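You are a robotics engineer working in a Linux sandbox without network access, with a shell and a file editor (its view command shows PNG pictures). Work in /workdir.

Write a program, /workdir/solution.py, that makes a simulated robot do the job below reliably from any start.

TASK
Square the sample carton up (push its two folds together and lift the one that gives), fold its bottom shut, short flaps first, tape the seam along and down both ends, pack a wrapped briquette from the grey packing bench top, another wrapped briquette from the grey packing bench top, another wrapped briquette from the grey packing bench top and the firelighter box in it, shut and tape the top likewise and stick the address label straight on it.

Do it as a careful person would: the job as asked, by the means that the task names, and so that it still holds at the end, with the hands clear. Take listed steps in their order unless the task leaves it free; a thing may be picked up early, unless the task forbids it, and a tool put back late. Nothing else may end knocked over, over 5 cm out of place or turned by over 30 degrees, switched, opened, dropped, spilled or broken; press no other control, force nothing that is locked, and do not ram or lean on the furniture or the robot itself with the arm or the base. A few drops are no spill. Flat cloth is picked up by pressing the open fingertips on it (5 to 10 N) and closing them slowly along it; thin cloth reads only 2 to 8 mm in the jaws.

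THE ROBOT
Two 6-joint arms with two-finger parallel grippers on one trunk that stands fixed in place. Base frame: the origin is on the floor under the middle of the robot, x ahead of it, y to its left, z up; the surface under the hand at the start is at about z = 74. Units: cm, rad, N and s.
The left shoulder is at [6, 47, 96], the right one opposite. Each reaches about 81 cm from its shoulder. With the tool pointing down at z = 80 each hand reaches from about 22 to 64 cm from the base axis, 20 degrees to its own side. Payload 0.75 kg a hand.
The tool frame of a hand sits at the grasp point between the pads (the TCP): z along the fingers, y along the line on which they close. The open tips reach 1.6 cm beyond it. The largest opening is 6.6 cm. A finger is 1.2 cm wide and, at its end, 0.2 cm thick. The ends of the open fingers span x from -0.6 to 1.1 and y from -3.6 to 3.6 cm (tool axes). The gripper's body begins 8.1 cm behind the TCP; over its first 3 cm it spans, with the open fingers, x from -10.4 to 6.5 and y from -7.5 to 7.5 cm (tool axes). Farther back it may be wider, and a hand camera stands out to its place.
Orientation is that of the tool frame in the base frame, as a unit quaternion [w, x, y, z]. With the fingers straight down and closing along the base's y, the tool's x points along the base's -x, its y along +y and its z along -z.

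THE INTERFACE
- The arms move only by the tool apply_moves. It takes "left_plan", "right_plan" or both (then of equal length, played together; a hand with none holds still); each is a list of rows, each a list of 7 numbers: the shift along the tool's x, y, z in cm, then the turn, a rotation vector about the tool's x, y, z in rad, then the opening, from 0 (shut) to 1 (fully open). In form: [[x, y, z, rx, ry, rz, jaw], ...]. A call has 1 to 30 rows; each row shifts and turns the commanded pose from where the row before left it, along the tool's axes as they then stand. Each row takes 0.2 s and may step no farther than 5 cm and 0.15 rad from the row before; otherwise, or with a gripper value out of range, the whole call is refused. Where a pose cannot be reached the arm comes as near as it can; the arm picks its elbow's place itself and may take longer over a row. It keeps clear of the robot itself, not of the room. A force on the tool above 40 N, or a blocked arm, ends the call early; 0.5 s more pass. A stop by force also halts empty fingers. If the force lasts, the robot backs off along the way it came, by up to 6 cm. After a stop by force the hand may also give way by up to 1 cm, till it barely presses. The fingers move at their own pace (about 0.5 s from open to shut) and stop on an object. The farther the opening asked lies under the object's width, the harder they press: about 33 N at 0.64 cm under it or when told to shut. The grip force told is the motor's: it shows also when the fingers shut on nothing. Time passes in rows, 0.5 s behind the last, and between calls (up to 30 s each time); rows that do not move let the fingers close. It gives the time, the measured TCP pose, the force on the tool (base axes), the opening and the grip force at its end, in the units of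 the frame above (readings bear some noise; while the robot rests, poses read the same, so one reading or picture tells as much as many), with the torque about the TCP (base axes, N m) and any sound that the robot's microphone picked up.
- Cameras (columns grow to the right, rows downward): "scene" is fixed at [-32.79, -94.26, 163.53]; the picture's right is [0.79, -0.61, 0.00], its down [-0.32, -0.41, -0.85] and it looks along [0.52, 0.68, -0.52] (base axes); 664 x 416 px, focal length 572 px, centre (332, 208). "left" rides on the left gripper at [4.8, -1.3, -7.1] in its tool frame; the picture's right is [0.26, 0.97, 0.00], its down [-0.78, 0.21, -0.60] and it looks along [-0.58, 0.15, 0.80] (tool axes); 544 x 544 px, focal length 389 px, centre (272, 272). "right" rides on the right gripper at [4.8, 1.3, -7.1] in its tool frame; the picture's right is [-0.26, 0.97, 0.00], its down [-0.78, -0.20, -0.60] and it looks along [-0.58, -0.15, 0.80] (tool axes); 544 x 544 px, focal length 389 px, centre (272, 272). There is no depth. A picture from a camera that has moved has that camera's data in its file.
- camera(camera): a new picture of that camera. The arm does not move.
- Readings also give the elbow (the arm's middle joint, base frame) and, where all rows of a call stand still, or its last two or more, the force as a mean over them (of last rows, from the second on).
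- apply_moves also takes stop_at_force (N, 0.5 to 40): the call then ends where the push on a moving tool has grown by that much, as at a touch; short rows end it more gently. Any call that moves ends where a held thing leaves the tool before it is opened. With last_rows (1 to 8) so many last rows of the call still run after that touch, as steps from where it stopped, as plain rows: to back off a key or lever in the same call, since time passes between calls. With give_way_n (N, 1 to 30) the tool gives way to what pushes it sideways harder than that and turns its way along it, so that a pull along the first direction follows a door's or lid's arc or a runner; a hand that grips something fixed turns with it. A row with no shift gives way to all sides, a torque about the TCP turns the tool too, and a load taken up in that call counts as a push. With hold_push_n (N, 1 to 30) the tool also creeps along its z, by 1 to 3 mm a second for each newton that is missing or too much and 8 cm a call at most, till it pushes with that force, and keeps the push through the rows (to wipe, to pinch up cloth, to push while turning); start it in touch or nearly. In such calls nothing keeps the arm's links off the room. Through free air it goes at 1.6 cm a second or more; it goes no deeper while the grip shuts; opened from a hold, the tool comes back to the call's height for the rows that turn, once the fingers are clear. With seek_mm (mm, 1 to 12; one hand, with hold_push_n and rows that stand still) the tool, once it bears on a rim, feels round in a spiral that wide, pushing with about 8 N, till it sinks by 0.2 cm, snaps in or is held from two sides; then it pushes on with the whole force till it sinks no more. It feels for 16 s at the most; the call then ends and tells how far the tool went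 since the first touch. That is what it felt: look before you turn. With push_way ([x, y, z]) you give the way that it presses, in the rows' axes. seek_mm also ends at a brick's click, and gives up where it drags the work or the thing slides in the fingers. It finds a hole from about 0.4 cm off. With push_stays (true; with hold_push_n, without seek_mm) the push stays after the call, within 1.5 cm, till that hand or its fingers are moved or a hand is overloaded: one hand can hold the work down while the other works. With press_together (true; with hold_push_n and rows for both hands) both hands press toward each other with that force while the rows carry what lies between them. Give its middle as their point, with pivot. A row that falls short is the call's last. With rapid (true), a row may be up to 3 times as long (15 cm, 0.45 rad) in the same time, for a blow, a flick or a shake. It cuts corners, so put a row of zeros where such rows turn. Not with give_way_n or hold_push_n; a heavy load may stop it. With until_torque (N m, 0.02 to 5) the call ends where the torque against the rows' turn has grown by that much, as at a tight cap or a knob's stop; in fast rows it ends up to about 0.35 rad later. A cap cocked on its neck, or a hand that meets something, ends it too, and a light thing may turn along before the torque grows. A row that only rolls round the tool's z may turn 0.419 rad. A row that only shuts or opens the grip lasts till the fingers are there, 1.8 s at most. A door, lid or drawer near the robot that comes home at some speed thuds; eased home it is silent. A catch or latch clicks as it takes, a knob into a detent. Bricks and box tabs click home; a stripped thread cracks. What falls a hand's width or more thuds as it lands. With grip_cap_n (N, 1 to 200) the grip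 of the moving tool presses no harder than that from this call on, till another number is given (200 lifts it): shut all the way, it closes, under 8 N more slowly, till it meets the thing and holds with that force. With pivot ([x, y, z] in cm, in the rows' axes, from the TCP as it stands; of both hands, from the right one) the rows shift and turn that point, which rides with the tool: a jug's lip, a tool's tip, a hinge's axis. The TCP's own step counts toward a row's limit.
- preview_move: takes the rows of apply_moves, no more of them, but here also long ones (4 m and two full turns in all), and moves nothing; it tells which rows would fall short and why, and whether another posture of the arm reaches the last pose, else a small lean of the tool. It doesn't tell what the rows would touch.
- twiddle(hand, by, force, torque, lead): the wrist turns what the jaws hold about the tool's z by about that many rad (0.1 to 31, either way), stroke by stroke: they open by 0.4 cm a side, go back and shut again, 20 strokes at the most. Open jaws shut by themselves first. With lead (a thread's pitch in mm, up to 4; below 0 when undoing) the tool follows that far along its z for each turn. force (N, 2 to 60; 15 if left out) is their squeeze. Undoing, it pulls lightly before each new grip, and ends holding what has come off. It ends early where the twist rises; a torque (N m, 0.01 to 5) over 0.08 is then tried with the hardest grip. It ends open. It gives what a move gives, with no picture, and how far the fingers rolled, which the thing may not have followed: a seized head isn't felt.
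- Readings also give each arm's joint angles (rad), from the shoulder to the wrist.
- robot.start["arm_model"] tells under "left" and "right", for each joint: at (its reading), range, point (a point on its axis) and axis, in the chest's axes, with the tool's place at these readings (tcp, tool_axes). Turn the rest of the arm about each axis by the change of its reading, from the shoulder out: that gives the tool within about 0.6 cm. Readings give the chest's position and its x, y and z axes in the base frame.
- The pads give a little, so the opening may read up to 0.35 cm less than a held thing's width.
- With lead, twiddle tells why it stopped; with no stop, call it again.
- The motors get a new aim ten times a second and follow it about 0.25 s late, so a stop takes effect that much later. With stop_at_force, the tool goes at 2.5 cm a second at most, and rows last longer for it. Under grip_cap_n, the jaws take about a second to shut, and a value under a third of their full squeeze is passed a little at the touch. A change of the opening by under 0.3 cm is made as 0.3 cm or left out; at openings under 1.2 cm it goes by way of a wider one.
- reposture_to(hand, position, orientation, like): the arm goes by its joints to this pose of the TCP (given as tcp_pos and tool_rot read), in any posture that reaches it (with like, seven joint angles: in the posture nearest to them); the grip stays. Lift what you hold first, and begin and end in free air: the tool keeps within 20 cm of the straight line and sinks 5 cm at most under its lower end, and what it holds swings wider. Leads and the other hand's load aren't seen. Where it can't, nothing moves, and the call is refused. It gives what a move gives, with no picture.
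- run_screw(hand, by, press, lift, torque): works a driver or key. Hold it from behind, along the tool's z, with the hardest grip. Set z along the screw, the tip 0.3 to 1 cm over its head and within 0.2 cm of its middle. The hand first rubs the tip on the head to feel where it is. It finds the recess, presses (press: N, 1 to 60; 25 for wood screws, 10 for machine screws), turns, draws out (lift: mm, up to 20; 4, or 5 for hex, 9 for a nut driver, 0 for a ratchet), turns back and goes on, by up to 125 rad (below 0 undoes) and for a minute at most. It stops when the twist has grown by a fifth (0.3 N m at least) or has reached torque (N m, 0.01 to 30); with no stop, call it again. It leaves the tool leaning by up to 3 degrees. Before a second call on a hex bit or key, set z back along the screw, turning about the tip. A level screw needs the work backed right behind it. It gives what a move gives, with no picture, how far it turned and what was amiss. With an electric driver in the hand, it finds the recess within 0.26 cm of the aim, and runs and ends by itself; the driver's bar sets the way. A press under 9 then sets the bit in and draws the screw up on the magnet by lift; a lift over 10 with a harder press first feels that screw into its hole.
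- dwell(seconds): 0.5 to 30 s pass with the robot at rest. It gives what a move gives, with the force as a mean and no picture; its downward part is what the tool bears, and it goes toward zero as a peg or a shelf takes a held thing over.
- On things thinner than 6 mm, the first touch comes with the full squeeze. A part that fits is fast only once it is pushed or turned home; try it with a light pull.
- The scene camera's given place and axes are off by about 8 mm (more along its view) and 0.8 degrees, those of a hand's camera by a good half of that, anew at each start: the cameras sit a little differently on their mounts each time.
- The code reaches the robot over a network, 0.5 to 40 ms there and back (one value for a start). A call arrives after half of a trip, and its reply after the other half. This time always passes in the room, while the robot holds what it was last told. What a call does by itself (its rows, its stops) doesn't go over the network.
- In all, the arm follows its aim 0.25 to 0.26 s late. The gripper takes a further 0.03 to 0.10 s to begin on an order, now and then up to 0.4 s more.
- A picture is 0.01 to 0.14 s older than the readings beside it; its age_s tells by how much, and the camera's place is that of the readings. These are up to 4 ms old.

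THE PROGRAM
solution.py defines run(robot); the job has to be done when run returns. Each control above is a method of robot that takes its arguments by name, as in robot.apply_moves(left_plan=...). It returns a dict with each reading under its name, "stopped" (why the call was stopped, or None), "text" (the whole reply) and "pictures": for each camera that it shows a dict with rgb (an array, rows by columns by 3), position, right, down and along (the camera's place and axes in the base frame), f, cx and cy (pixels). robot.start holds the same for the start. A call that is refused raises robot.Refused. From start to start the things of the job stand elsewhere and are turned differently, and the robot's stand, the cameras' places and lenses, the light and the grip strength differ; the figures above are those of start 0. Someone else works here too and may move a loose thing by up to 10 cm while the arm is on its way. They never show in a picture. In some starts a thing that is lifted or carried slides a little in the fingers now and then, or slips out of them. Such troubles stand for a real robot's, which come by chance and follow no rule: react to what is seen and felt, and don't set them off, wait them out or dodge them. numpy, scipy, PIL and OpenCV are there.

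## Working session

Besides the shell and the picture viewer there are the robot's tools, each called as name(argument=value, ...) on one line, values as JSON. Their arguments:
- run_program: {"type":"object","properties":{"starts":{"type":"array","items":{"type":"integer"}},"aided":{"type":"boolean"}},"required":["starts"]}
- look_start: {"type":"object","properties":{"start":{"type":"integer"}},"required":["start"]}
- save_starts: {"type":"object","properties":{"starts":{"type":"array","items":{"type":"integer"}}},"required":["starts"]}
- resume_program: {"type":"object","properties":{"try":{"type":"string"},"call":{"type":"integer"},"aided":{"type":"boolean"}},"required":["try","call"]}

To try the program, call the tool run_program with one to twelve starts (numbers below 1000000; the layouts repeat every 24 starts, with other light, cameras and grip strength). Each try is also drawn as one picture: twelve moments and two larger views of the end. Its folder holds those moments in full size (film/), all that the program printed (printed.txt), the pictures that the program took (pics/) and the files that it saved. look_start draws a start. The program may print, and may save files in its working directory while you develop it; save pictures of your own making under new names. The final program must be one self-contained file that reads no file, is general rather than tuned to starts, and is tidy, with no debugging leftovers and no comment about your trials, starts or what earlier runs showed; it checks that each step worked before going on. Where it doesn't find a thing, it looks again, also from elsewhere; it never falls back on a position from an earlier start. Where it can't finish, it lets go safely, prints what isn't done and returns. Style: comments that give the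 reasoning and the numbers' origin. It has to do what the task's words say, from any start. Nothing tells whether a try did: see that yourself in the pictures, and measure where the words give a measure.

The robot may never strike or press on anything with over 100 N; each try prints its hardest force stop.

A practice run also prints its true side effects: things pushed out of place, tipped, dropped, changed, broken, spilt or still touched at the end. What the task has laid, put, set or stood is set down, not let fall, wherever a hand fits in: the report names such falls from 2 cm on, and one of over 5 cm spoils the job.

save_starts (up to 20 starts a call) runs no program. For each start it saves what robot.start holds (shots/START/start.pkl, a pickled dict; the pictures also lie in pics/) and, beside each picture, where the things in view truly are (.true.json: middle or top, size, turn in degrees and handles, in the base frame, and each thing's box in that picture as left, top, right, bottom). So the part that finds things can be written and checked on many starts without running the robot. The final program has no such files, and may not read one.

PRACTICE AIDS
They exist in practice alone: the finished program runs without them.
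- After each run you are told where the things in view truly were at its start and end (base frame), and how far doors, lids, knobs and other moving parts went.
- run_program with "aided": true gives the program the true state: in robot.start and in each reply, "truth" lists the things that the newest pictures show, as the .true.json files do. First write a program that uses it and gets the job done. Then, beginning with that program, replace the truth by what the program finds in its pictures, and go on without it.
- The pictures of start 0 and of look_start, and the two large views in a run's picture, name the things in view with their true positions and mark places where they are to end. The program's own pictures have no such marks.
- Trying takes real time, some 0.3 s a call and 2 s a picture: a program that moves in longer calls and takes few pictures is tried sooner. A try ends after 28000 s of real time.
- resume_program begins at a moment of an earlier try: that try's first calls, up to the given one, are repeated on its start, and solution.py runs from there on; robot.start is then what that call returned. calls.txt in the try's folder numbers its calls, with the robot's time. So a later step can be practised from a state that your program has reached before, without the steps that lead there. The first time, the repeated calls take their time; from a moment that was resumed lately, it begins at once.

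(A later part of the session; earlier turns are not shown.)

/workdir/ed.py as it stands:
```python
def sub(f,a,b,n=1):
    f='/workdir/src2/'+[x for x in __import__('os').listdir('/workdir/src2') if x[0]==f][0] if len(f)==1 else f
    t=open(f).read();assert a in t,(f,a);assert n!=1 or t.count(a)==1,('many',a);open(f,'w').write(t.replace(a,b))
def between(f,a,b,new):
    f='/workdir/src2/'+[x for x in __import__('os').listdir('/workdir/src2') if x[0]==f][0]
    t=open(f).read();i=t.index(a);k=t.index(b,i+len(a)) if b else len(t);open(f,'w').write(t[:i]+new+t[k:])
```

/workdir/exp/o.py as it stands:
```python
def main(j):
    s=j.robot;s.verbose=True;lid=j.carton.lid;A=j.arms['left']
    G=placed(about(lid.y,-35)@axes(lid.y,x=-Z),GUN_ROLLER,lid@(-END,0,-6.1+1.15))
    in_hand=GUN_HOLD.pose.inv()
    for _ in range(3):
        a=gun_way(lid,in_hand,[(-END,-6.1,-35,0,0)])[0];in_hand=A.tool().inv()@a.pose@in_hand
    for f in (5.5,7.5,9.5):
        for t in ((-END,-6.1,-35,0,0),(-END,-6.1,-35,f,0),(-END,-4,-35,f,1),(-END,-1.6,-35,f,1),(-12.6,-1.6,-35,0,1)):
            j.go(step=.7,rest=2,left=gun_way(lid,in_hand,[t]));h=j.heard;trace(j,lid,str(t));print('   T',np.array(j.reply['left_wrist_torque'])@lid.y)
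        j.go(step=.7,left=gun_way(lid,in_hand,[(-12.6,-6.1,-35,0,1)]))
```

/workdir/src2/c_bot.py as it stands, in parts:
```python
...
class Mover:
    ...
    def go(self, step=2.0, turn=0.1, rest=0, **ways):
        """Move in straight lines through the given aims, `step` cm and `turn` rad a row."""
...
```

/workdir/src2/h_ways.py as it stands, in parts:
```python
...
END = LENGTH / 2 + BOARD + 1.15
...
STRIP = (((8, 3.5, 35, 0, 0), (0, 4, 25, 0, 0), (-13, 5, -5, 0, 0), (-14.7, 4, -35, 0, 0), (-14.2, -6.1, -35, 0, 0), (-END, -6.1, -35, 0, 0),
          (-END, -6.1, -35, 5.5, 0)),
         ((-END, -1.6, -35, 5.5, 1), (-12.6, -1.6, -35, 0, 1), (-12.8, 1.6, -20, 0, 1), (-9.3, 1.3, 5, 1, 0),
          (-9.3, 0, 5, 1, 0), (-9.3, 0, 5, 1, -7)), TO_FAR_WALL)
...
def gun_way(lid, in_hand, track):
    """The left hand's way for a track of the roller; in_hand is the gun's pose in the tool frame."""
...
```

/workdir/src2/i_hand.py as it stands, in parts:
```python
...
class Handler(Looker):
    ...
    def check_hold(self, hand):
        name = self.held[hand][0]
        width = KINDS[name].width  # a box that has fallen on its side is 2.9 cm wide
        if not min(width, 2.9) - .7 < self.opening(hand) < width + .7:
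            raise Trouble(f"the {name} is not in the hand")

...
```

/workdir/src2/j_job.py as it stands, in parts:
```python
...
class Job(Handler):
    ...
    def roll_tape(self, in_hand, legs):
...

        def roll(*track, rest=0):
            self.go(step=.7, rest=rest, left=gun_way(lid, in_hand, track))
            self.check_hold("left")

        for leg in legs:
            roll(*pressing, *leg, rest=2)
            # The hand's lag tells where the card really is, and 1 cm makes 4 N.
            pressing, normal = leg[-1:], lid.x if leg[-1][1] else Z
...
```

```bash
cd /workdir && cat > tmp/e1.py <<'EOF'
from ed import *
sub('j','''        def roll(*track, rest=0):
            self.go(step=.7, rest=rest, left=gun_way(lid, in_hand, track))
            self.check_hold("left")

        for leg in legs:
            roll(*pressing, *leg, rest=2)
''','''        def roll(*track, rest=0, times=1):
            track = [(*point[:3], *np.multiply(times, point[3:])) for point in track]
            self.go(step=.7, rest=rest, left=gun_way(lid, in_hand, track))
            self.check_hold("left")

        for leg in legs:
            for times in (1, 1.5, 2):  # tape that has stuck is heard to unroll; else press harder
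                if times > 1:
                    roll(leg[0], *pressing, times=0)
                roll(*pressing * 2, leg[0], times=times)
                if not pressing or "rip" in self.heard:
                    break
            roll(*leg[1:], rest=2)
''')
sub('h','(-END, -6.1, -35, 5.5, 0)','(-END, -6.1, -35, 6.5, 0)')
sub('h','(-END, -1.6, -35, 5.5, 1)','(-END, -1.6, -35, 6.5, 1)')
EOF
PYTHONPATH=. python3 tmp/e1.py && echo ATTEMPTS=3 > exp/o.py && ./m && cat simall && sed -n 1,60p sim.py | cut -c1-200 | grep -n "heard"
```

```text
(./py sim.py 24 25 26 27 28 53 30 31 56 33 58 > tmp/o1 2>&1 &  ./py sim.py 59 60 61 39 64 65 67 44 69 70 71 86 90 105 > tmp/o2 2>&1; wait); cat tmp/o1 tmp/o2 | grep -Ev "\] \[30 (0|-1|-2) "
```

```bash
cd /workdir && ./py sim.py 31 2>&1 | tail -3; ./m
```

```text
    if -arm.chain(Q)[1][:, 2, 2].min() > sin(arm.steepest) + .001:
                                             ^^^^^^^^^^^^
AttributeError: 'Arm' object has no attribute 'steepest'
```

run_program(starts=[120,121,122,125,127,129,130,132,135,137,139,141], aided=true)

```text
start 120: the program ran to its end; ended at 1056 s after 482 calls; force stops 0; side effects: none; picture: runs/091_start120/film.png
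truly, at the start (base frame, cm): wrapped briquette middle [32.6, -2.4, 75.9], turned -4.0 degrees; sample carton inside top [33.7, 42.7, 81.8], turned -61.0 degrees; firelighter box middle [48.8, -8.9, 75.5], turned 163.0 degrees; address label middle [54.8, 13.0, 81.5], turned -128.0 degrees; ash pan middle [49.8, -48.0, 75.8], turned -90.0 degrees; sample carton left wall middle [35.9, 48.0, 74.8], turned to 2.0 degrees (shut 90.0, open 0.0); sample carton left bottom flap middle [28.5, 43.8, 74.8], turned to 0.0 degrees (shut 90.0, open 0.0); sample carton front bottom flap middle [29.8, 40.6, 74.2], turned to 0.0 degrees (shut 90.0, open 0.0); sample carton left top flap middle [43.3, 52.1, 74.8], turned to 0.0 degrees (shut 90.0, open 0.0); sample carton front top flap middle [45.4, 49.2, 74.2], turned to 0.0 degrees (shut 90.0, open 0.0); stove frame middle [60.3, -66.0, 81.5], turned -90.0 degrees; sample carton back wall middle [44.9, 31.8, 75.1], turned to 178.0 degrees (shut 90.0, open 0.0); sample carton back bottom flap middle [37.1, 27.5, 75.1], turned to 0.0 degrees (shut 90.0, open 0.0); sample carton back top flap middle [52.7, 36.1, 75.1], turned to 0.0 degrees (shut 90.0, open 0.0); grate middle [49.0, -33.2, 74.8], turned 0.0 degrees; narrow clay tile middle [61.9, -35.5, 79.0], turned -90.0 degrees
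truly, at the end (base frame, cm): wrapped briquette middle [32.7, -9.8, 75.9], turned 2.0 degrees; sample carton inside top [35.2, 24.2, 91.1], turned -120.0 degrees; wrapped briquette middle [38.8, -17.4, 75.9], turned 178.0 degrees; wrapped briquette middle [32.6, -2.4, 75.9], turned -4.0 degrees; firelighter box middle [53.7, -13.6, 75.5], turned 166.0 degrees; address label middle [54.8, 13.0, 81.5], turned -128.0 degrees; sample carton front bottom flap middle [31.8, 26.1, 91.7], turned to 90.3 degrees (shut 90.0, open 0.0); sample carton back bottom flap middle [38.3, 22.0, 91.7], turned to 90.7 degrees (shut 90.0, open 0.0); sample carton right bottom flap middle [31.5, 17.6, 90.8], turned to 98.5 degrees (shut 90.0, open 0.0); sample carton back wall middle [41.7, 20.1, 86.6], turned to 91.4 degrees (shut 90.0, open 0.0); sample carton right wall middle [29.5, 14.3, 86.6], turned to 88.6 degrees (shut 90.0, open 0.0); sample carton back top flap middle [41.6, 20.1, 77.8], turned to 0.9 degrees (shut 90.0, open 0.0); grate middle [49.0, -33.2, 74.8], turned 0.0 degrees; ash pan middle [49.8, -48.0, 75.8], turned -90.0 degrees; sample carton right top flap middle [29.5, 14.3, 78.2], turned to -0.0 degrees (shut 90.0, open 0.0); narrow clay tile middle [61.9, -35.5, 79.0], turned -90.0 degrees
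truly, parts that move: sample carton left wall turns from 90 (shut) to 0 (open) degrees: 2 at the start, 2 to 135 on the way, 88.6 at the end; sample carton left bottom flap turns from 90 (shut) to 0 (open) degrees: 0 at the start, 0 to 172 on the way, 96.6 at the end; sample carton front bottom flap turns from 90 (shut) to 0 (open) degrees: 0 at the start, -1.5 to 90.6 on the way, 90.3 at the end; sample carton left top flap turns from 90 (shut) to 0 (open) degrees: 0 at the start, 0 to 0 on the way, 0 at the end; sample carton front top flap turns from 90 (shut) to 0 (open) degrees: 0 at the start, -0.9 to 3.8 on the way, 0.8 at the end; sample carton back wall turns from 90 (shut) to 0 (open) degrees: 178 at the start, 45 to 178 on the way, 91.4 at the end; sample carton back bottom flap turns from 90 (shut) to 0 (open) degrees: 0 at the start, -1.5 to 90.7 on the way, 90.7 at the end; sample carton back top flap turns from 90 (shut) to 0 (open) degrees: 0 at the start, -2 to 3.5 on the way, 0.9 at the end

start 121: the program ran to its end; ended at 317 s after 169 calls; force stops 0; side effects: none; picture: runs/091_start121/film.png
truly, at the start (base frame, cm): wrapped briquette middle [33.4, -3.9, 75.9], turned 9.0 degrees; sample carton inside top [35.1, 31.1, 81.8], turned -129.0 degrees; wrapped briquette middle [26.4, -24.0, 75.9], turned -24.0 degrees; wrapped briquette middle [28.3, -13.4, 75.9], turned 15.0 degrees; firelighter box middle [46.8, -29.1, 75.5], turned -163.0 degrees; address label middle [46.7, -6.7, 81.5], turned -77.0 degrees; label feeder middle [49.2, -6.1, 77.7], turned -77.0 degrees; sample carton left wall middle [40.7, 31.1, 74.8], turned to 2.0 degrees (shut 90.0, open 0.0); sample carton left top flap middle [47.4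, 25.8, 74.8], turned to 0.0 degrees (shut 90.0, open 0.0); sample carton front top flap middle [45.5, 22.8, 74.2], turned to 0.0 degrees (shut 90.0, open 0.0); sample carton back wall middle [29.2, 16.6, 75.1], turned to 178.0 degrees (shut 90.0, open 0.0); sample carton back top flap middle [36.1, 11.1, 75.1], turned to 0.0 degrees (shut 90.0, open 0.0); sample carton left bottom flap middle [34.1, 36.4, 74.8], turned to 0.0 degrees (shut 90.0, open 0.0); sample carton front bottom flap middle [31.6, 33.9, 74.2], turned to 0.0 degrees (shut 90.0, open 0.0); sample carton right top flap middle [33.6, 8.6, 74.4], turned to -0.0 degrees (shut 90.0, open 0.0); sample carton right wall middle [27.0, 13.9, 74.4], turned to 2.0 degrees (shut 90.0, open 0.0)
truly, at the end (base frame, cm): sample carton middle [43.4, 31.8, 74.2], turned -111.0 degrees; wrapped briquette middle [37.1, -17.8, 75.9], turned 29.0 degrees; sample carton inside top [39.3, 33.4, 81.9], turned -111.0 degrees; wrapped briquette middle [26.4, -24.0, 75.9], turned -24.0 degrees; wrapped briquette middle [28.3, -13.4, 75.9], turned 15.0 degrees; firelighter box middle [46.8, -29.1, 75.5], turned -163.0 degrees; address label middle [46.7, -6.7, 81.5], turned -77.0 degrees; sample carton left bottom flap middle [36.8, 38.1, 74.8], turned to 0.4 degrees (shut 90.0, open 0.0); sample carton front bottom flap middle [35.1, 35.0, 74.2], turned to -0.0 degrees (shut 90.0, open 0.0); sample carton left wall middle [44.7, 35.0, 74.8], turned to 2.0 degrees (shut 90.0, open 0.0); grate middle [39.0, -53.2, 74.8], turned 0.0 degrees; narrow clay tile middle [51.9, -55.5, 79.0], turned -90.0 degrees; sample carton back bottom flap middle [29.7, 21.0, 75.1], turned to 0.0 degrees (shut 90.0, open 0.0); red tape gun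 middle [46.5, 55.2, 76.9], turned 29.0 degrees; sample carton left top flap middle [52.6, 31.9, 74.8], turned to 0.0 degrees (shut 90.0, open 0.0); narrow clay tile middle [55.3, -55.5, 79.0], turned -90.0 degrees
truly, parts that move: sample carton left wall turns from 90 (shut) to 0 (open) degrees: 2 at the start, 2 to 2 on the way, 2 at the end; sample carton left top flap turns from 90 (shut) to 0 (open) degrees: 0 at the start, 0 to 0 on the way, 0 at the end; sample carton front top flap turns from 90 (shut) to 0 (open) degrees: 0 at the start, 0 to 0.2 on the way, 0.2 at the end; sample carton back wall turns from 90 (shut) to 0 (open) degrees: 178 at the start, 178 to 178 on the way, 178 at the end; sample carton back top flap turns from 90 (shut) to 0 (open) degrees: 0 at the start, 0 to 0 on the way, 0 at the end; sample carton left bottom flap turns from 90 (shut) to 0 (open) degrees: 0 at the start, 0 to 0.5 on the way, 0.4 at the end; sample carton front bottom flap turns from 90 (shut) to 0 (open) degrees: 0 at the start, -0.1 to 0.1 on the way, -0 at the end; sample carton right top flap turns from 90 (shut) to 0 (open) degrees: -0 at the start, -0 to 0.1 on the way, 0.1 at the end

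start 122: the program ran to its end; ended at 322 s after 169 calls; force stops 0; side effects: none; picture: runs/091_start122/film.png
truly, at the start (base frame, cm): wrapped briquette middle [34.4, -30.0, 75.9], turned -69.0 degrees; sample carton inside top [38.1, 24.9, 81.8], turned -125.0 degrees; wrapped briquette middle [27.1, -6.3, 75.9], turned -9.0 degrees; wrapped briquette middle [29.2, -13.7, 75.9], turned 6.0 degrees; firelighter box middle [48.7, -27.7, 75.5], turned -171.0 degrees; address label middle [44.1, -13.2, 81.5], turned -82.0 degrees; label feeder middle [46.6, -12.8, 77.7], turned -82.0 degrees; sample carton back wall middle [33.2, 10.1, 75.1], turned to 178.0 degrees (shut 90.0, open 0.0); sample carton back bottom flap middle [25.9, 15.2, 75.1], turned to 0.0 degrees (shut 90.0, open 0.0); sample carton right wall middle [31.1, 7.2, 74.4], turned to 2.0 degrees (shut 90.0, open 0.0); sample carton back top flap middle [40.4, 5.0, 75.1], turned to 0.0 degrees (shut 90.0, open 0.0); sample carton front bottom flap middle [34.5, 27.5, 74.2], turned to 0.0 degrees (shut 90.0, open 0.0); sample carton right top flap middle [38.1, 2.3, 74.4], turned to -0.0 degrees (shut 90.0, open 0.0); sample carton left wall middle [43.8, 25.2, 74.8], turned to 2.0 degrees (shut 90.0, open 0.0); sample carton left bottom flap middle [36.8, 30.1, 74.8], turned to 0.0 degrees (shut 90.0, open 0.0); sample carton front top flap middle [49.0, 17.3, 74.2], turned to 0.0 degrees (shut 90.0, open 0.0)
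truly, at the end (base frame, cm): sample carton middle [40.6, 26.9, 74.2], turned -112.0 degrees; wrapped briquette middle [25.2, -31.0, 75.9], turned -60.0 degrees; sample carton inside top [36.4, 28.6, 81.8], turned -112.0 degrees; wrapped briquette middle [29.2, -13.7, 75.9], turned 6.0 degrees; firelighter box middle [48.7, -27.7, 75.5], turned -171.0 degrees; address label middle [44.1, -13.2, 81.5], turned -82.0 degrees; wrapped briquette middle [34.4, -30.0, 75.9], turned -69.0 degrees; sample carton left bottom flap middle [34.0, 33.4, 74.8], turned to 0.0 degrees (shut 90.0, open 0.0); sample carton front bottom flap middle [32.3, 30.3, 74.2], turned to 0.2 degrees (shut 90.0, open 0.0); sample carton left wall middle [41.9, 30.2, 74.8], turned to 2.0 degrees (shut 90.0, open 0.0); grate middle [39.0, -53.2, 74.8], turned 0.0 degrees; red tape gun middle [45.0, 55.1, 76.9], turned 31.0 degrees; narrow clay tile middle [51.9, -55.5, 79.0], turned -90.0 degrees; sample carton left top flap middle [49.8, 27.0, 74.8], turned to 0.0 degrees (shut 90.0, open 0.0); narrow clay tile middle [55.3, -55.5, 79.0], turned -90.0 degrees; sample carton back bottom flap middle [26.7, 16.4, 75.1], turned to 0.0 degrees (shut 90.0, open 0.0)
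truly, parts that move: sample carton back wall turns from 90 (shut) to 0 (open) degrees: 178 at the start, 178 to 178 on the way, 178 at the end; sample carton back bottom flap turns from 90 (shut) to 0 (open) degrees: 0 at the start, 0 to 0 on the way, 0 at the end; sample carton right wall turns from 90 (shut) to 0 (open) degrees: 2 at the start, 2 to 2 on the way, 2 at the end; sample carton back top flap turns from 90 (shut) to 0 (open) degrees: 0 at the start, 0 to 0 on the way, 0 at the end; sample carton front bottom flap turns from 90 (shut) to 0 (open) degrees: 0 at the start, 0 to 0.3 on the way, 0.2 at the end; sample carton right top flap turns from 90 (shut) to 0 (open) degrees: -0 at the start, -0 to 0.1 on the way, 0.1 at the end; sample carton left wall turns from 90 (shut) to 0 (open) degrees: 2 at the start, 2 to 2 on the way, 2 at the end; sample carton left bottom flap turns from 90 (shut) to 0 (open) degrees: 0 at the start, 0 to 0 on the way, 0 at the end

start 125: the program ran to its end; ended at 344 s after 177 calls; force stops 0; side effects: none; picture: runs/091_start125/film.png
truly, at the start (base frame, cm): wrapped briquette middle [40.6, -33.5, 75.9], turned -116.0 degrees; sample carton inside top [26.9, 27.9, 81.8], turned -77.0 degrees; wrapped briquette middle [30.6, -17.7, 75.9], turned -5.0 degrees; wrapped briquette middle [26.8, -2.2, 75.9], turned 12.0 degrees; firelighter box middle [43.0, -22.2, 75.5], turned 2.0 degrees; address label middle [45.1, -7.6, 81.5], turned -107.0 degrees; label feeder middle [47.6, -8.3, 77.7], turned -107.0 degrees; sample carton back wall middle [34.5, 14.2, 75.1], turned to 178.0 degrees (shut 90.0, open 0.0); sample carton right wall middle [35.2, 10.8, 74.4], turned to 2.0 degrees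 (shut 90.0, open 0.0); sample carton back top flap middle [43.1, 16.1, 75.1], turned to 0.0 degrees (shut 90.0, open 0.0); sample carton back bottom flap middle [25.8, 12.3, 75.1], turned to 0.0 degrees (shut 90.0, open 0.0); sample carton right top flap middle [43.5, 12.6, 74.4], turned to -0.0 degrees (shut 90.0, open 0.0); sample carton front top flap middle [39.9, 30.8, 74.2], turned to 0.0 degrees (shut 90.0, open 0.0); sample carton left wall middle [30.4, 32.3, 74.8], turned to 2.0 degrees (shut 90.0, open 0.0); sample carton left top flap middle [38.7, 34.1, 74.8], turned to 0.0 degrees (shut 90.0, open 0.0); sample carton front bottom flap middle [22.5, 26.9, 74.2], turned to 0.0 degrees (shut 90.0, open 0.0)
truly, at the end (base frame, cm): sample carton middle [37.9, 30.7, 74.2], turned -104.0 degrees; wrapped briquette middle [27.1, -8.6, 75.9], turned 149.0 degrees; sample carton inside top [33.6, 31.8, 81.8], turned -104.0 degrees; wrapped briquette middle [30.6, -17.7, 75.9], turned -5.0 degrees; firelighter box middle [43.0, -22.2, 75.5], turned 2.0 degrees; address label middle [45.1, -7.6, 81.5], turned -107.0 degrees; wrapped briquette middle [40.6, -33.5, 75.9], turned -116.0 degrees; sample carton left bottom flap middle [30.6, 36.2, 74.8], turned to 0.0 degrees (shut 90.0, open 0.0); sample carton left wall middle [38.8, 34.1, 74.8], turned to 2.0 degrees (shut 90.0, open 0.0); sample carton front bottom flap middle [29.3, 32.9, 74.2], turned to 0.3 degrees (shut 90.0, open 0.0); grate middle [39.0, -53.2, 74.8], turned 0.0 degrees; sample carton left top flap middle [47.0, 32.0, 74.8], turned to -0.1 degrees (shut 90.0, open 0.0); narrow clay tile middle [51.9, -55.5, 79.0], turned -90.0 degrees; red tape gun middle [43.9, 54.7, 76.9], turned 24.0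 degrees; sample carton front top flap middle [46.5, 28.5, 74.2], turned to 0.5 degrees (shut 90.0, open 0.0); narrow clay tile middle [55.3, -55.5, 79.0], turned -90.0 degrees
truly, parts that move: sample carton back wall turns from 90 (shut) to 0 (open) degrees: 178 at the start, 178 to 178 on the way, 178 at the end; sample carton right wall turns from 90 (shut) to 0 (open) degrees: 2 at the start, 2 to 2 on the way, 2 at the end; sample carton back top flap turns from 90 (shut) to 0 (open) degrees: 0 at the start, 0 to 0 on the way, 0 at the end; sample carton back bottom flap turns from 90 (shut) to 0 (open) degrees: 0 at the start, 0 to 0 on the way, 0 at the end; sample carton right top flap turns from 90 (shut) to 0 (open) degrees: -0 at the start, -0 to 0.4 on the way, 0.4 at the end; sample carton front top flap turns from 90 (shut) to 0 (open) degrees: 0 at the start, 0 to 0.5 on the way, 0.5 at the end; sample carton left wall turns from 90 (shut) to 0 (open) degrees: 2 at the start, 2 to 2 on the way, 2 at the end; sample carton left top flap turns from 90 (shut) to 0 (open) degrees: 0 at the start, -0.1 to 0 on the way, -0.1 at the end

start 127: the program ran to its end; ended at 1792 s after 778 calls; force stops 0; side effects: none; picture: runs/091_start127/film.png
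truly, at the start (base frame, cm): sample carton middle [52.0, 40.1, 74.2], turned -73.0 degrees; wrapped briquette middle [33.7, 16.0, 75.9], turned -38.0 degrees; sample carton inside top [47.8, 38.8, 81.8], turned -73.0 degrees; wrapped briquette middle [34.0, 6.7, 75.9], turned 5.0 degrees; wrapped briquette middle [41.8, -4.4, 75.9], turned -4.0 degrees; firelighter box middle [40.1, -15.7, 75.5], turned 70.0 degrees; address label middle [55.2, 7.3, 81.5], turned -76.0 degrees; ash pan middle [49.8, -48.0, 75.8], turned -90.0 degrees; sample carton left bottom flap middle [42.9, 41.0, 74.8], turned to 0.0 degrees (shut 90.0, open 0.0); sample carton front bottom flap middle [43.5, 37.5, 74.2], turned to 0.0 degrees (shut 90.0, open 0.0); sample carton back bottom flap middle [47.8, 23.2, 75.1], turned to 0.0 degrees (shut 90.0, open 0.0); stove frame middle [60.3, -66.0, 81.5], turned -90.0 degrees; sample carton left wall middle [51.0, 43.4, 74.8], turned to 2.0 degrees (shut 90.0, open 0.0); sample carton back wall middle [56.3, 25.7, 75.1], turned to 178.0 degrees (shut 90.0, open 0.0); sample carton left top flap middle [59.2, 45.9, 74.8], turned to 0.0 degrees (shut 90.0, open 0.0); grate middle [49.0, -33.2, 74.8], turned 0.0 degrees
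truly, at the end (base frame, cm): address label middle [30.2, 23.0, 84.5], turned -24.0 degrees; sample carton back top flap middle [29.6, 23.9, 84.3], turned to 90.0 degrees (shut 90.0, open 0.0); sample carton front top flap middle [36.7, 20.9, 84.3], turned to 90.2 degrees (shut 90.0, open 0.0); sample carton back wall middle [26.0, 25.4, 79.2], turned to 90.0 degrees (shut 90.0, open 0.0); sample carton right top flap middle [30.3, 15.6, 83.9], turned to 89.9 degrees (shut 90.0, open 0.0); grate middle [49.0, -33.2, 74.8], turned 0.0 degrees; ash pan middle [49.8, -48.0, 75.8], turned -90.0 degrees; sample carton right wall middle [28.8, 12.1, 79.2], turned to 90.0 degrees (shut 90.0, open 0.0); narrow clay tile middle [61.9, -35.5, 79.0], turned -90.0 degrees
truly, parts that move: sample carton left bottom flap turns from 90 (shut) to 0 (open) degrees: 0 at the start, 0 to 172 on the way, 89.7 at the end; sample carton front bottom flap turns from 90 (shut) to 0 (open) degrees: 0 at the start, -1.5 to 90.6 on the way, 90 at the end; sample carton back bottom flap turns from 90 (shut) to 0 (open) degrees: 0 at the start, -1.5 to 90.6 on the way, 90 at the end; sample carton left wall turns from 90 (shut) to 0 (open) degrees: 2 at the start, 2 to 135 on the way, 90 at the end; sample carton back wall turns from 90 (shut) to 0 (open) degrees: 178 at the start, 45 to 178 on the way, 90 at the end; sample carton left top flap turns from 90 (shut) to 0 (open) degrees: 0 at the start, 0 to 135.3 on the way, 89.9 at the end; sample carton front top flap turns from 90 (shut) to 0 (open) degrees: 0 at the start, -77.5 to 90.3 on the way, 90.2 at the end; sample carton back top flap turns from 90 (shut) to 0 (open) degrees: 0 at the start, -2.3 to 90.3 on the way, 90 at the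 end

start 129: the program ran to its end; ended at 1113 s after 469 calls; force stops 1, the hardest at 40 N; side effects: none; picture: runs/091_start129/film.png
truly, at the start (base frame, cm): wrapped briquette middle [28.2, -12.6, 75.9], turned 0.0 degrees; sample carton inside top [22.6, 30.9, 81.8], turned -71.0 degrees; wrapped briquette middle [34.5, 1.2, 75.9], turned -118.0 degrees; firelighter box middle [53.9, -10.3, 75.5], turned 106.0 degrees; address label middle [45.7, 3.7, 81.5], turned -70.0 degrees; ash pan middle [39.7, -58.0, 75.8], turned -90.0 degrees; stove frame middle [50.3, -76.0, 81.5], turned -90.0 degrees; narrow clay tile middle [51.9, -45.5, 79.0], turned -90.0 degrees; grate middle [39.0, -43.2, 74.8], turned 0.0 degrees; sample carton back top flap middle [40.1, 21.1, 75.1], turned to 0.0 degrees (shut 90.0, open 0.0); narrow clay tile middle [55.3, -45.5, 79.0], turned -90.0 degrees; sample carton front top flap middle [35.2, 35.2, 74.2], turned to 0.0 degrees (shut 90.0, open 0.0); sample carton back wall middle [31.7, 18.2, 75.1], turned to 178.0 degrees (shut 90.0, open 0.0); sample carton left top flap middle [33.7, 38.4, 74.8], turned to 0.0 degrees (shut 90.0, open 0.0); wide clay tile middle [58.7, -45.5, 79.0], turned -90.0 degrees; slotted block middle [57.0, -45.5, 75.3], turned -90.0 degrees
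truly, at the end (base frame, cm): sample carton middle [24.0, 24.9, 86.6], turned -93.0 degrees; sample carton inside top [31.6, 24.4, 91.1], turned -93.0 degrees; wrapped briquette middle [28.1, -23.2, 75.9], turned 48.0 degrees; firelighter box middle [53.9, -10.3, 75.5], turned 106.0 degrees; wrapped briquette middle [28.2, -12.6, 75.9], turned 0.0 degrees; sample carton front bottom flap middle [27.8, 24.7, 91.7], turned to 90.1 degrees (shut 90.0, open 0.0); sample carton back bottom flap middle [35.5, 23.8, 91.7], turned to 90.6 degrees (shut 90.0, open 0.0); sample carton right bottom flap middle [31.3, 16.9, 90.8], turned to 97.5 degrees (shut 90.0, open 0.0); sample carton right wall middle [31.0, 13.1, 86.6], turned to 88.4 degrees (shut 90.0, open 0.0); grate middle [39.0, -43.2, 74.8], turned 0.0 degrees; sample carton front top flap middle [24.0, 24.9, 77.8], turned to 0.2 degrees (shut 90.0, open 0.0); narrow clay tile middle [51.9, -45.5, 79.0], turned -90.0 degrees; narrow clay tile middle [55.3, -45.5, 79.0], turned -90.0 degrees; ash pan middle [39.7, -58.0, 75.8], turned -90.0 degrees; wide clay tile middle [58.7, -45.5, 79.0], turned -90.0 degrees; red tape gun middle [35.8, 64.6, 76.9], turned -9.0 degrees
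truly, parts that move: sample carton back top flap turns from 90 (shut) to 0 (open) degrees: 0 at the start, -1 to 5.1 on the way, 1.1 at the end; sample carton front top flap turns from 90 (shut) to 0 (open) degrees: 0 at the start, -1.8 to 11.9 on the way, 0.2 at the end; sample carton back wall turns from 90 (shut) to 0 (open) degrees: 178 at the start, 45 to 178 on the way, 91.6 at the end; sample carton left top flap turns from 90 (shut) to 0 (open) degrees: 0 at the start, 0 to 0 on the way, 0 at the end; sample carton left wall turns from 90 (shut) to 0 (open) degrees: 2 at the start, 2 to 135 on the way, 88.4 at the end; sample carton back bottom flap turns from 90 (shut) to 0 (open) degrees: 0 at the start, -1.5 to 90.6 on the way, 90.6 at the end; sample carton left bottom flap turns from 90 (shut) to 0 (open) degrees: 0 at the start, 0 to 172 on the way, 96.7 at the end; sample carton front bottom flap turns from 90 (shut) to 0 (open) degrees: 0 at the start, -1.5 to 90.6 on the way, 90.1 at the end

start 130: the program ran to its end; ended at 322 s after 161 calls; force stops 0; side effects: none; picture: runs/091_start130/film.png
truly, at the start (base frame, cm): wrapped briquette middle [27.0, -18.9, 75.9], turned 2.0 degrees; sample carton inside top [30.0, 21.5, 81.8], turned -90.0 degrees; wrapped briquette middle [36.7, -29.3, 75.9], turned 75.0 degrees; wrapped briquette middle [27.0, -11.5, 75.9], turned 0.0 degrees; firelighter box middle [49.4, -29.5, 75.5], turned -29.0 degrees; address label middle [44.5, -14.5, 81.5], turned -90.0 degrees; label feeder middle [47.1, -14.5, 77.7], turned -90.0 degrees; sample carton back wall middle [34.5, 6.5, 75.1], turned to 178.0 degrees (shut 90.0, open 0.0); sample carton back bottom flap middle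 [25.6, 6.5, 75.1], turned to 0.0 degrees (shut 90.0, open 0.0); sample carton right wall middle [34.5, 3.0, 74.4], turned to 2.0 degrees (shut 90.0, open 0.0); sample carton back top flap middle [43.4, 6.5, 75.1], turned to 0.0 degrees (shut 90.0, open 0.0); sample carton left wall middle [34.5, 25.0, 74.8], turned to 2.0 degrees (shut 90.0, open 0.0); sample carton right top flap middle [43.0, 3.0, 74.4], turned to -0.0 degrees (shut 90.0, open 0.0); sample carton front bottom flap middle [25.6, 21.5, 74.2], turned to 0.0 degrees (shut 90.0, open 0.0); sample carton front top flap middle [43.4, 21.5, 74.2], turned to 0.0 degrees (shut 90.0, open 0.0); sample carton left bottom flap middle [26.0, 25.0, 74.8], turned to 0.0 degrees (shut 90.0, open 0.0)
truly, at the end (base frame, cm): sample carton middle [35.0, 23.9, 74.2], turned -89.0 degrees; wrapped briquette middle [26.2, -26.7, 75.9], turned 179.0 degrees; sample carton inside top [30.6, 23.8, 81.8], turned -89.0 degrees; wrapped briquette middle [36.7, -29.3, 75.9], turned 75.0 degrees; wrapped briquette middle [27.0, -18.9, 75.9], turned 2.0 degrees; firelighter box middle [49.4, -29.5, 75.5], turned -29.0 degrees; address label middle [44.5, -14.5, 81.5], turned -90.0 degrees; red tape gun middle [35.9, 46.9, 76.9], turned 10.0 degrees; sample carton left wall middle [35.0, 27.4, 74.8], turned to 2.0 degrees (shut 90.0, open 0.0); sample carton left bottom flap middle [26.5, 27.3, 74.8], turned to 0.0 degrees (shut 90.0, open 0.0); sample carton left top flap middle [43.4, 27.6, 74.8], turned to 0.0 degrees (shut 90.0, open 0.0); sample carton front bottom flap middle [26.1, 23.7, 74.2], turned to 0.0 degrees (shut 90.0, open 0.0); grate middle [39.0, -58.2, 74.8], turned 0.0 degrees; sample carton front top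 flap middle [43.9, 24.1, 74.2], turned to 0.0 degrees (shut 90.0, open 0.0); narrow clay tile middle [51.9, -60.5, 79.0], turned -90.0 degrees; narrow clay tile middle [55.3, -60.5, 79.0], turned -90.0 degrees
truly, parts that move: sample carton back wall turns from 90 (shut) to 0 (open) degrees: 178 at the start, 178 to 178 on the way, 178 at the end; sample carton back bottom flap turns from 90 (shut) to 0 (open) degrees: 0 at the start, 0 to 0 on the way, 0 at the end; sample carton right wall turns from 90 (shut) to 0 (open) degrees: 2 at the start, 2 to 2 on the way, 2 at the end; sample carton back top flap turns from 90 (shut) to 0 (open) degrees: 0 at the start, 0 to 0 on the way, 0 at the end; sample carton left wall turns from 90 (shut) to 0 (open) degrees: 2 at the start, 2 to 2 on the way, 2 at the end; sample carton right top flap turns from 90 (shut) to 0 (open) degrees: -0 at the start, -0 to -0 on the way, -0 at the end; sample carton front bottom flap turns from 90 (shut) to 0 (open) degrees: 0 at the start, 0 to 0 on the way, 0 at the end; sample carton front top flap turns from 90 (shut) to 0 (open) degrees: 0 at the start, 0 to 0 on the way, 0 at the end

start 132: the program ran to its end; ended at 347 s after 178 calls; force stops 0; side effects: none; picture: runs/091_start132/film.png
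truly, at the start (base frame, cm): wrapped briquette middle [28.6, -13.0, 75.9], turned -9.0 degrees; sample carton inside top [38.0, 28.6, 81.8], turned -127.0 degrees; wrapped briquette middle [25.6, -3.2, 75.9], turned 18.0 degrees; wrapped briquette middle [29.3, -25.1, 75.9], turned -16.0 degrees; firelighter box middle [49.8, -21.2, 75.5], turned -63.0 degrees; address label middle [42.5, -7.9, 81.5], turned -74.0 degrees; sample carton left wall middle [43.7, 28.7, 74.8], turned to 2.0 degrees (shut 90.0, open 0.0); sample carton left top flap middle [50.5, 23.6, 74.8], turned to 0.0 degrees (shut 90.0, open 0.0); sample carton left bottom flap middle [36.9, 33.8, 74.8], turned to 0.0 degrees (shut 90.0, open 0.0); sample carton front top flap middle [48.7, 20.6, 74.2], turned to 0.0 degrees (shut 90.0, open 0.0); sample carton front bottom flap middle [34.5, 31.2, 74.2], turned to 0.0 degrees (shut 90.0, open 0.0); sample carton back wall middle [32.6, 13.9, 75.1], turned to 178.0 degrees (shut 90.0, open 0.0); sample carton back top flap middle [39.7, 8.6, 75.1], turned to 0.0 degrees (shut 90.0, open 0.0); sample carton back bottom flap middle [25.5, 19.2, 75.1], turned to 0.0 degrees (shut 90.0, open 0.0); sample carton right wall middle [30.5, 11.1, 74.4], turned to 2.0 degrees (shut 90.0, open 0.0); sample carton right top flap middle [37.3, 6.0, 74.4], turned to -0.0 degrees (shut 90.0, open 0.0)
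truly, at the end (base frame, cm): wrapped briquette middle [39.6, -22.3, 75.9], turned -60.0 degrees; sample carton inside top [38.7, 33.1, 81.8], turned -115.0 degrees; wrapped briquette middle [28.6, -13.0, 75.9], turned -9.0 degrees; wrapped briquette middle [29.3, -25.1, 75.9], turned -16.0 degrees; firelighter box middle [49.8, -21.2, 75.5], turned -63.0 degrees; address label middle [42.5, -7.9, 81.5], turned -74.0 degrees; sample carton left bottom flap middle [36.5, 37.9, 74.8], turned to 0.0 degrees (shut 90.0, open 0.0); sample carton front bottom flap middle [34.6, 34.9, 74.2], turned to 0.3 degrees (shut 90.0, open 0.0); red tape gun middle [39.7, 52.4, 76.9], turned 26.0 degrees; sample carton left wall middle [44.2, 34.4, 74.8], turned to 2.0 degrees (shut 90.0, open 0.0); grate middle [39.0, -53.2, 74.8], turned 0.0 degrees; narrow clay tile middle [51.9, -55.5, 79.0], turned -90.0 degrees; sample carton back bottom flap middle [28.4, 21.3, 75.1], turned to 0.0 degrees (shut 90.0, open 0.0); sample carton left top flap middle [51.9, 30.9, 74.8], turned to 0.0 degrees (shut 90.0, open 0.0); narrow clay tile middle [55.3, -55.5, 79.0], turned -90.0 degrees; sample carton back wall middle [36.5, 17.6, 75.1], turned to 178.0 degrees (shut 90.0, open 0.0)
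truly, parts that move: sample carton left wall turns from 90 (shut) to 0 (open) degrees: 2 at the start, 2 to 2 on the way, 2 at the end; sample carton left top flap turns from 90 (shut) to 0 (open) degrees: 0 at the start, 0 to 0 on the way, 0 at the end; sample carton left bottom flap turns from 90 (shut) to 0 (open) degrees: 0 at the start, 0 to 0 on the way, 0 at the end; sample carton front top flap turns from 90 (shut) to 0 (open) degrees: 0 at the start, 0 to 0.1 on the way, 0.1 at the end; sample carton front bottom flap turns from 90 (shut) to 0 (open) degrees: 0 at the start, 0 to 0.3 on the way, 0.3 at the end; sample carton back wall turns from 90 (shut) to 0 (open) degrees: 178 at the start, 178 to 178 on the way, 178 at the end; sample carton back top flap turns from 90 (shut) to 0 (open) degrees: 0 at the start, 0 to 0 on the way, 0 at the end; sample carton back bottom flap turns from 90 (shut) to 0 (open) degrees: 0 at the start, 0 to 0 on the way, 0 at the end

start 135: the program ran to its end; ended at 1647 s after 702 calls; force stops 0; side effects: none; picture: runs/091_start135/film.png
truly, at the start (base frame, cm): sample carton middle [34.5, 36.5, 74.2], turned -90.0 degrees; wrapped briquette middle [36.4, -0.7, 75.9], turned 89.0 degrees; sample carton inside top [30.0, 36.5, 81.8], turned -90.0 degrees; wrapped briquette middle [27.0, -3.9, 75.9], turned 2.0 degrees; wrapped briquette middle [33.4, -11.8, 75.9], turned 172.0 degrees; firelighter box middle [47.0, -18.7, 75.5], turned 122.0 degrees; address label middle [44.5, 0.5, 81.5], turned -90.0 degrees; sample carton left top flap middle [43.0, 40.0, 74.8], turned to 0.0 degrees (shut 90.0, open 0.0); sample carton left wall middle [34.5, 40.0, 74.8], turned to 2.0 degrees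 (shut 90.0, open 0.0); sample carton front top flap middle [43.4, 36.5, 74.2], turned to 0.0 degrees (shut 90.0, open 0.0); sample carton left bottom flap middle [26.0, 40.0, 74.8], turned to 0.0 degrees (shut 90.0, open 0.0); sample carton front bottom flap middle [25.6, 36.5, 74.2], turned to 0.0 degrees (shut 90.0, open 0.0); red tape gun middle [35.9, 61.9, 76.9], turned 10.0 degrees; sample carton back top flap middle [43.4, 21.5, 75.1], turned to 0.0 degrees (shut 90.0, open 0.0); sample carton back wall middle [34.5, 21.5, 75.1], turned to 178.0 degrees (shut 90.0, open 0.0); label feeder middle [47.1, 0.5, 77.7], turned -90.0 degrees
truly, at the end (base frame, cm): address label middle [31.2, 25.9, 84.5], turned -22.0 degrees; sample carton left top flap middle [36.7, 31.4, 83.9], turned to 89.9 degrees (shut 90.0, open 0.0); sample carton back top flap middle [30.2, 25.9, 84.3], turned to 90.1 degrees (shut 90.0, open 0.0); sample carton front top flap middle [37.4, 23.2, 84.3], turned to 90.2 degrees (shut 90.0, open 0.0); sample carton left wall middle [38.1, 34.9, 79.2], turned to 88.9 degrees (shut 90.0, open 0.0); sample carton back wall middle [26.7, 27.4, 79.2], turned to 91.1 degrees (shut 90.0, open 0.0); grate middle [39.0, -43.2, 74.8], turned 0.0 degrees; narrow clay tile middle [51.9, -45.5, 79.0], turned -90.0 degrees; narrow clay tile middle [55.3, -45.5, 79.0], turned -90.0 degrees; ash pan middle [39.8, -58.0, 75.8], turned -90.0 degrees; red tape gun middle [35.7, 62.1, 76.9], turned 10.0 degrees; wide clay tile middle [58.7, -45.5, 79.0], turned -90.0 degrees; slotted block middle [57.0, -45.5, 75.3], turned -90.0 degrees; wide clay tile middle [62.1, -45.5, 79.0], turned -90.0 degrees
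truly, parts that move: sample carton left top flap turns from 90 (shut) to 0 (open) degrees: 0 at the start, 0 to 138.6 on the way, 89.9 at the end; sample carton left wall turns from 90 (shut) to 0 (open) degrees: 2 at the start, 2 to 135 on the way, 88.9 at the end; sample carton front top flap turns from 90 (shut) to 0 (open) degrees: 0 at the start, -77.4 to 90.3 on the way, 90.2 at the end; sample carton left bottom flap turns from 90 (shut) to 0 (open) degrees: 0 at the start, 0 to 172 on the way, 89.7 at the end; sample carton front bottom flap turns from 90 (shut) to 0 (open) degrees: 0 at the start, -1.5 to 90.5 on the way, 90 at the end; sample carton back top flap turns from 90 (shut) to 0 (open) degrees: 0 at the start, -2.4 to 90.3 on the way, 90.1 at the end; sample carton back wall turns from 90 (shut) to 0 (open) degrees: 178 at the start, 45 to 178 on the way, 91.1 at the end; sample carton back bottom flap turns from 90 (shut) to 0 (open) degrees: 0 at the start, -1.4 to 90.5 on the way, 90 at the end

start 137: the program ran to its end; ended at 389 s after 186 calls; force stops 0; side effects: none; picture: runs/091_start137/film.png
truly, at the start (base frame, cm): wrapped briquette middle [29.1, -17.4, 75.9], turned -23.0 degrees; sample carton inside top [32.4, 27.6, 81.8], turned -81.0 degrees; wrapped briquette middle [31.8, -3.8, 75.9], turned 6.0 degrees; wrapped briquette middle [43.1, -18.9, 75.9], turned 153.0 degrees; firelighter box middle [44.4, -31.7, 75.5], turned -60.0 degrees; address label middle [45.1, -5.7, 81.5], turned -94.0 degrees; sample carton back wall middle [39.1, 13.5, 75.1], turned to 178.0 degrees (shut 90.0, open 0.0); sample carton back bottom flap middle [30.3, 12.1, 75.1], turned to 0.0 degrees (shut 90.0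, open 0.0); sample carton right wall middle [39.6, 10.0, 74.4], turned to 2.0 degrees (shut 90.0, open 0.0); sample carton back top flap middle [47.9, 14.8, 75.1], turned to 0.0 degrees (shut 90.0, open 0.0); sample carton right bottom flap middle [31.2, 8.7, 74.4], turned to -0.0 degrees (shut 90.0, open 0.0); sample carton left wall middle [36.3, 31.8, 74.8], turned to 2.0 degrees (shut 90.0, open 0.0); sample carton front bottom flap middle [28.0, 26.9, 74.2], turned to 0.0 degrees (shut 90.0, open 0.0); sample carton left bottom flap middle [27.9, 30.5, 74.8], turned to 0.0 degrees (shut 90.0, open 0.0); label feeder middle [47.7, -5.9, 77.7], turned -94.0 degrees; sample carton front top flap middle [45.6, 29.6, 74.2], turned to 0.0 degrees (shut 90.0, open 0.0)
truly, at the end (base frame, cm): sample carton middle [35.6, 33.0, 74.2], turned -92.0 degrees; wrapped briquette middle [29.1, -17.4, 75.9], turned -23.0 degrees; sample carton inside top [31.2, 33.2, 81.8], turned -92.0 degrees; wrapped briquette middle [31.8, -3.8, 75.9], turned 6.0 degrees; wrapped briquette middle [43.1, -18.9, 75.9], turned 153.0 degrees; firelighter box middle [44.4, -31.7, 75.5], turned -60.0 degrees; address label middle [45.1, -5.7, 81.5], turned -94.0 degrees; sample carton left wall middle [35.7, 36.5, 74.8], turned to 2.0 degrees (shut 90.0, open 0.0); sample carton left bottom flap middle [27.3, 36.8, 74.8], turned to 0.0 degrees (shut 90.0, open 0.0); red tape gun middle [39.3, 50.7, 76.9], turned 11.0 degrees; sample carton front bottom flap middle [26.7, 33.4, 74.2], turned to 0.1 degrees (shut 90.0, open 0.0); sample carton left top flap middle [44.2, 36.2, 74.8], turned to 0.0 degrees (shut 90.0, open 0.0); grate middle [39.0, -53.2, 74.8], turned 0.0 degrees; sample carton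 front top flap middle [44.5, 32.7, 74.2], turned to 0.1 degrees (shut 90.0, open 0.0); narrow clay tile middle [51.9, -55.5, 79.0], turned -90.0 degrees; narrow clay tile middle [55.3, -55.5, 79.0], turned -90.0 degrees
truly, parts that move: sample carton back wall turns from 90 (shut) to 0 (open) degrees: 178 at the start, 178 to 178 on the way, 178 at the end; sample carton back bottom flap turns from 90 (shut) to 0 (open) degrees: 0 at the start, 0 to 0 on the way, 0 at the end; sample carton right wall turns from 90 (shut) to 0 (open) degrees: 2 at the start, 2 to 2 on the way, 2 at the end; sample carton back top flap turns from 90 (shut) to 0 (open) degrees: 0 at the start, 0 to 0 on the way, 0 at the end; sample carton right bottom flap turns from 90 (shut) to 0 (open) degrees: -0 at the start, -0 to -0 on the way, -0 at the end; sample carton left wall turns from 90 (shut) to 0 (open) degrees: 2 at the start, 2 to 2 on the way, 2 at the end; sample carton front bottom flap turns from 90 (shut) to 0 (open) degrees: 0 at the start, 0 to 0.1 on the way, 0.1 at the end; sample carton left bottom flap turns from 90 (shut) to 0 (open) degrees: 0 at the start, 0 to 0 on the way, 0 at the end

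start 139: the program ran to its end; ended at 285 s after 157 calls; force stops 0; side effects: none; picture: runs/091_start139/film.png
truly, at the start (base frame, cm): sample carton middle [37.3, 21.8, 74.2], turned -109.0 degrees; wrapped briquette middle [27.8, -6.9, 75.9], turned 3.0 degrees; sample carton inside top [33.1, 23.3, 81.8], turned -109.0 degrees; wrapped briquette middle [25.9, -18.3, 75.9], turned -12.0 degrees; wrapped briquette middle [38.5, -25.7, 75.9], turned 114.0 degrees; firelighter box middle [52.7, -22.6, 75.5], turned 28.0 degrees; address label middle [45.6, -9.7, 81.5], turned -72.0 degrees; sample carton back wall middle [32.3, 7.7, 75.1], turned to 178.0 degrees (shut 90.0, open 0.0); sample carton back bottom flap middle [23.9, 10.6, 75.1], turned to 0.0 degrees (shut 90.0, open 0.0); sample carton right wall middle [31.2, 4.3, 74.4], turned to 2.0 degrees (shut 90.0, open 0.0); sample carton back top flap middle [40.7, 4.7, 75.1], turned to 0.0 degrees (shut 90.0, open 0.0); sample carton right top flap middle [39.2, 1.6, 74.4], turned to -0.0 degrees (shut 90.0, open 0.0); sample carton left wall middle [38.4, 25.1, 74.8], turned to 2.0 degrees (shut 90.0, open 0.0); sample carton front bottom flap middle [28.9, 24.7, 74.2], turned to 0.0 degrees (shut 90.0, open 0.0); sample carton front top flap middle [45.7, 18.9, 74.2], turned to 0.0 degrees (shut 90.0, open 0.0); sample carton left bottom flap middle [30.4, 27.9, 74.8], turned to 0.0 degrees (shut 90.0, open 0.0)
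truly, at the end (base frame, cm): sample carton middle [37.2, 25.4, 74.2], turned -105.0 degrees; wrapped briquette middle [28.2, -26.7, 75.9], turned -30.0 degrees; sample carton inside top [32.9, 26.6, 81.8], turned -105.0 degrees; wrapped briquette middle [25.9, -18.3, 75.9], turned -12.0 degrees; wrapped briquette middle [38.5, -25.7, 75.9], turned 114.0 degrees; firelighter box middle [52.7, -22.6, 75.5], turned 28.0 degrees; address label middle [45.6, -9.7, 81.5], turned -72.0 degrees; sample carton left bottom flap middle [30.0, 31.0, 74.8], turned to 0.0 degrees (shut 90.0, open 0.0); sample carton left wall middle [38.2, 28.8, 74.8], turned to 2.0 degrees (shut 90.0, open 0.0); sample carton front bottom flap middle [28.7, 27.7, 74.2], turned to 0.4 degrees (shut 90.0, open 0.0); red tape gun middle [44.7, 53.7, 76.9], turned -9.0 degrees; grate middle [39.0, -53.2, 74.8], turned 0.0 degrees; narrow clay tile middle [51.9, -55.5, 79.0], turned -90.0 degrees; sample carton left top flap middle [46.4, 26.6, 74.8], turned to 0.0 degrees (shut 90.0, open 0.0); narrow clay tile middle [55.3, -55.5, 79.0], turned -90.0 degrees; sample carton front top flap middle [45.8, 23.1, 74.2], turned to 0.1 degrees (shut 90.0, open 0.0)
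truly, parts that move: sample carton back wall turns from 90 (shut) to 0 (open) degrees: 178 at the start, 178 to 178 on the way, 178 at the end; sample carton back bottom flap turns from 90 (shut) to 0 (open) degrees: 0 at the start, -0.9 to 0 on the way, -0.8 at the end; sample carton right wall turns from 90 (shut) to 0 (open) degrees: 2 at the start, 2 to 2 on the way, 2 at the end; sample carton back top flap turns from 90 (shut) to 0 (open) degrees: 0 at the start, 0 to 1.6 on the way, 0.3 at the end; sample carton right top flap turns from 90 (shut) to 0 (open) degrees: -0 at the start, -1.3 to 0.1 on the way, 0.1 at the end; sample carton left wall turns from 90 (shut) to 0 (open) degrees: 2 at the start, 2 to 2 on the way, 2 at the end; sample carton front bottom flap turns from 90 (shut) to 0 (open) degrees: 0 at the start, 0 to 0.4 on the way, 0.4 at the end; sample carton front top flap turns from 90 (shut) to 0 (open) degrees: 0 at the start, 0 to 0.1 on the way, 0.1 at the end

start 141: the program ran to its end; ended at 1962 s after 852 calls; force stops 0; side effects: order gun is still touched; picture: runs/091_start141/film.png
truly, at the start (base frame, cm): wrapped briquette middle [34.2, 14.8, 75.9], turned 20.0 degrees; sample carton inside top [33.8, 45.1, 81.8], turned -95.0 degrees; wrapped briquette middle [39.9, 5.9, 75.9], turned -11.0 degrees; wrapped briquette middle [40.5, -14.0, 75.9], turned -13.0 degrees; firelighter box middle [48.7, -3.4, 75.5], turned -15.0 degrees; address label middle [57.1, 12.7, 81.5], turned -100.0 degrees; sample carton back bottom flap middle [28.2, 30.5, 75.1], turned to 0.0 degrees (shut 90.0, open 0.0); sample carton back wall middle [37.1, 29.8, 75.1], turned to 178.0 degrees (shut 90.0, open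 0.0); sample carton right bottom flap middle [28.3, 27.0, 74.4], turned to -0.0 degrees (shut 90.0, open 0.0); sample carton right wall middle [36.8, 26.3, 74.4], turned to 2.0 degrees (shut 90.0, open 0.0); sample carton front bottom flap middle [29.4, 45.4, 74.2], turned to 0.0 degrees (shut 90.0, open 0.0); sample carton back top flap middle [45.9, 29.1, 75.1], turned to 0.0 degrees (shut 90.0, open 0.0); sample carton left bottom flap middle [30.1, 48.9, 74.8], turned to 0.0 degrees (shut 90.0, open 0.0); sample carton left wall middle [38.5, 48.2, 74.8], turned to 2.0 degrees (shut 90.0, open 0.0); sample carton front top flap middle [47.1, 44.0, 74.2], turned to 0.0 degrees (shut 90.0, open 0.0); sample carton left top flap middle [47.0, 47.6, 74.8], turned to 0.0 degrees (shut 90.0, open 0.0)
truly, at the end (base frame, cm): address label middle [57.1, 12.7, 81.5], turned -100.0 degrees; red tape gun middle [52.4, 70.6, 81.4], turned -2.0 degrees; sample carton left wall middle [37.5, 32.4, 79.2], turned to 89.1 degrees (shut 90.0, open 0.0); grate middle [49.0, -33.2, 74.8], turned 0.0 degrees; ash pan middle [49.7, -48.0, 75.8], turned -90.0 degrees; narrow clay tile middle [61.9, -35.5, 79.0], turned -90.0 degrees; sample carton left top flap middle [36.1, 28.9, 83.9], turned to 90.0 degrees (shut 90.0, open 0.0); carton leaflet middle [80.1, 37.6, 87.3], turned -86.0 degrees
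truly, parts that move: sample carton back bottom flap turns from 90 (shut) to 0 (open) degrees: 0 at the start, 0 to 90.6 on the way, 90 at the end; sample carton back wall turns from 90 (shut) to 0 (open) degrees: 178 at the start, 45 to 178 on the way, 90.9 at the end; sample carton right bottom flap turns from 90 (shut) to 0 (open) degrees: -0 at the start, -0 to 172 on the way, 89.7 at the end; sample carton right wall turns from 90 (shut) to 0 (open) degrees: 2 at the start, 2 to 135 on the way, 89.1 at the end; sample carton front bottom flap turns from 90 (shut) to 0 (open) degrees: 0 at the start, -0.5 to 90.6 on the way, 90 at the end; sample carton back top flap turns from 90 (shut) to 0 (open) degrees: 0 at the start, -1.7 to 90.3 on the way, 89.6 at the end; sample carton left bottom flap turns from 90 (shut) to 0 (open) degrees: 0 at the start, 0 to 172 on the way, 89.7 at the end; sample carton left wall turns from 90 (shut) to 0 (open) degrees: 2 at the start, 2 to 135 on the way, 89.1 at the end
```

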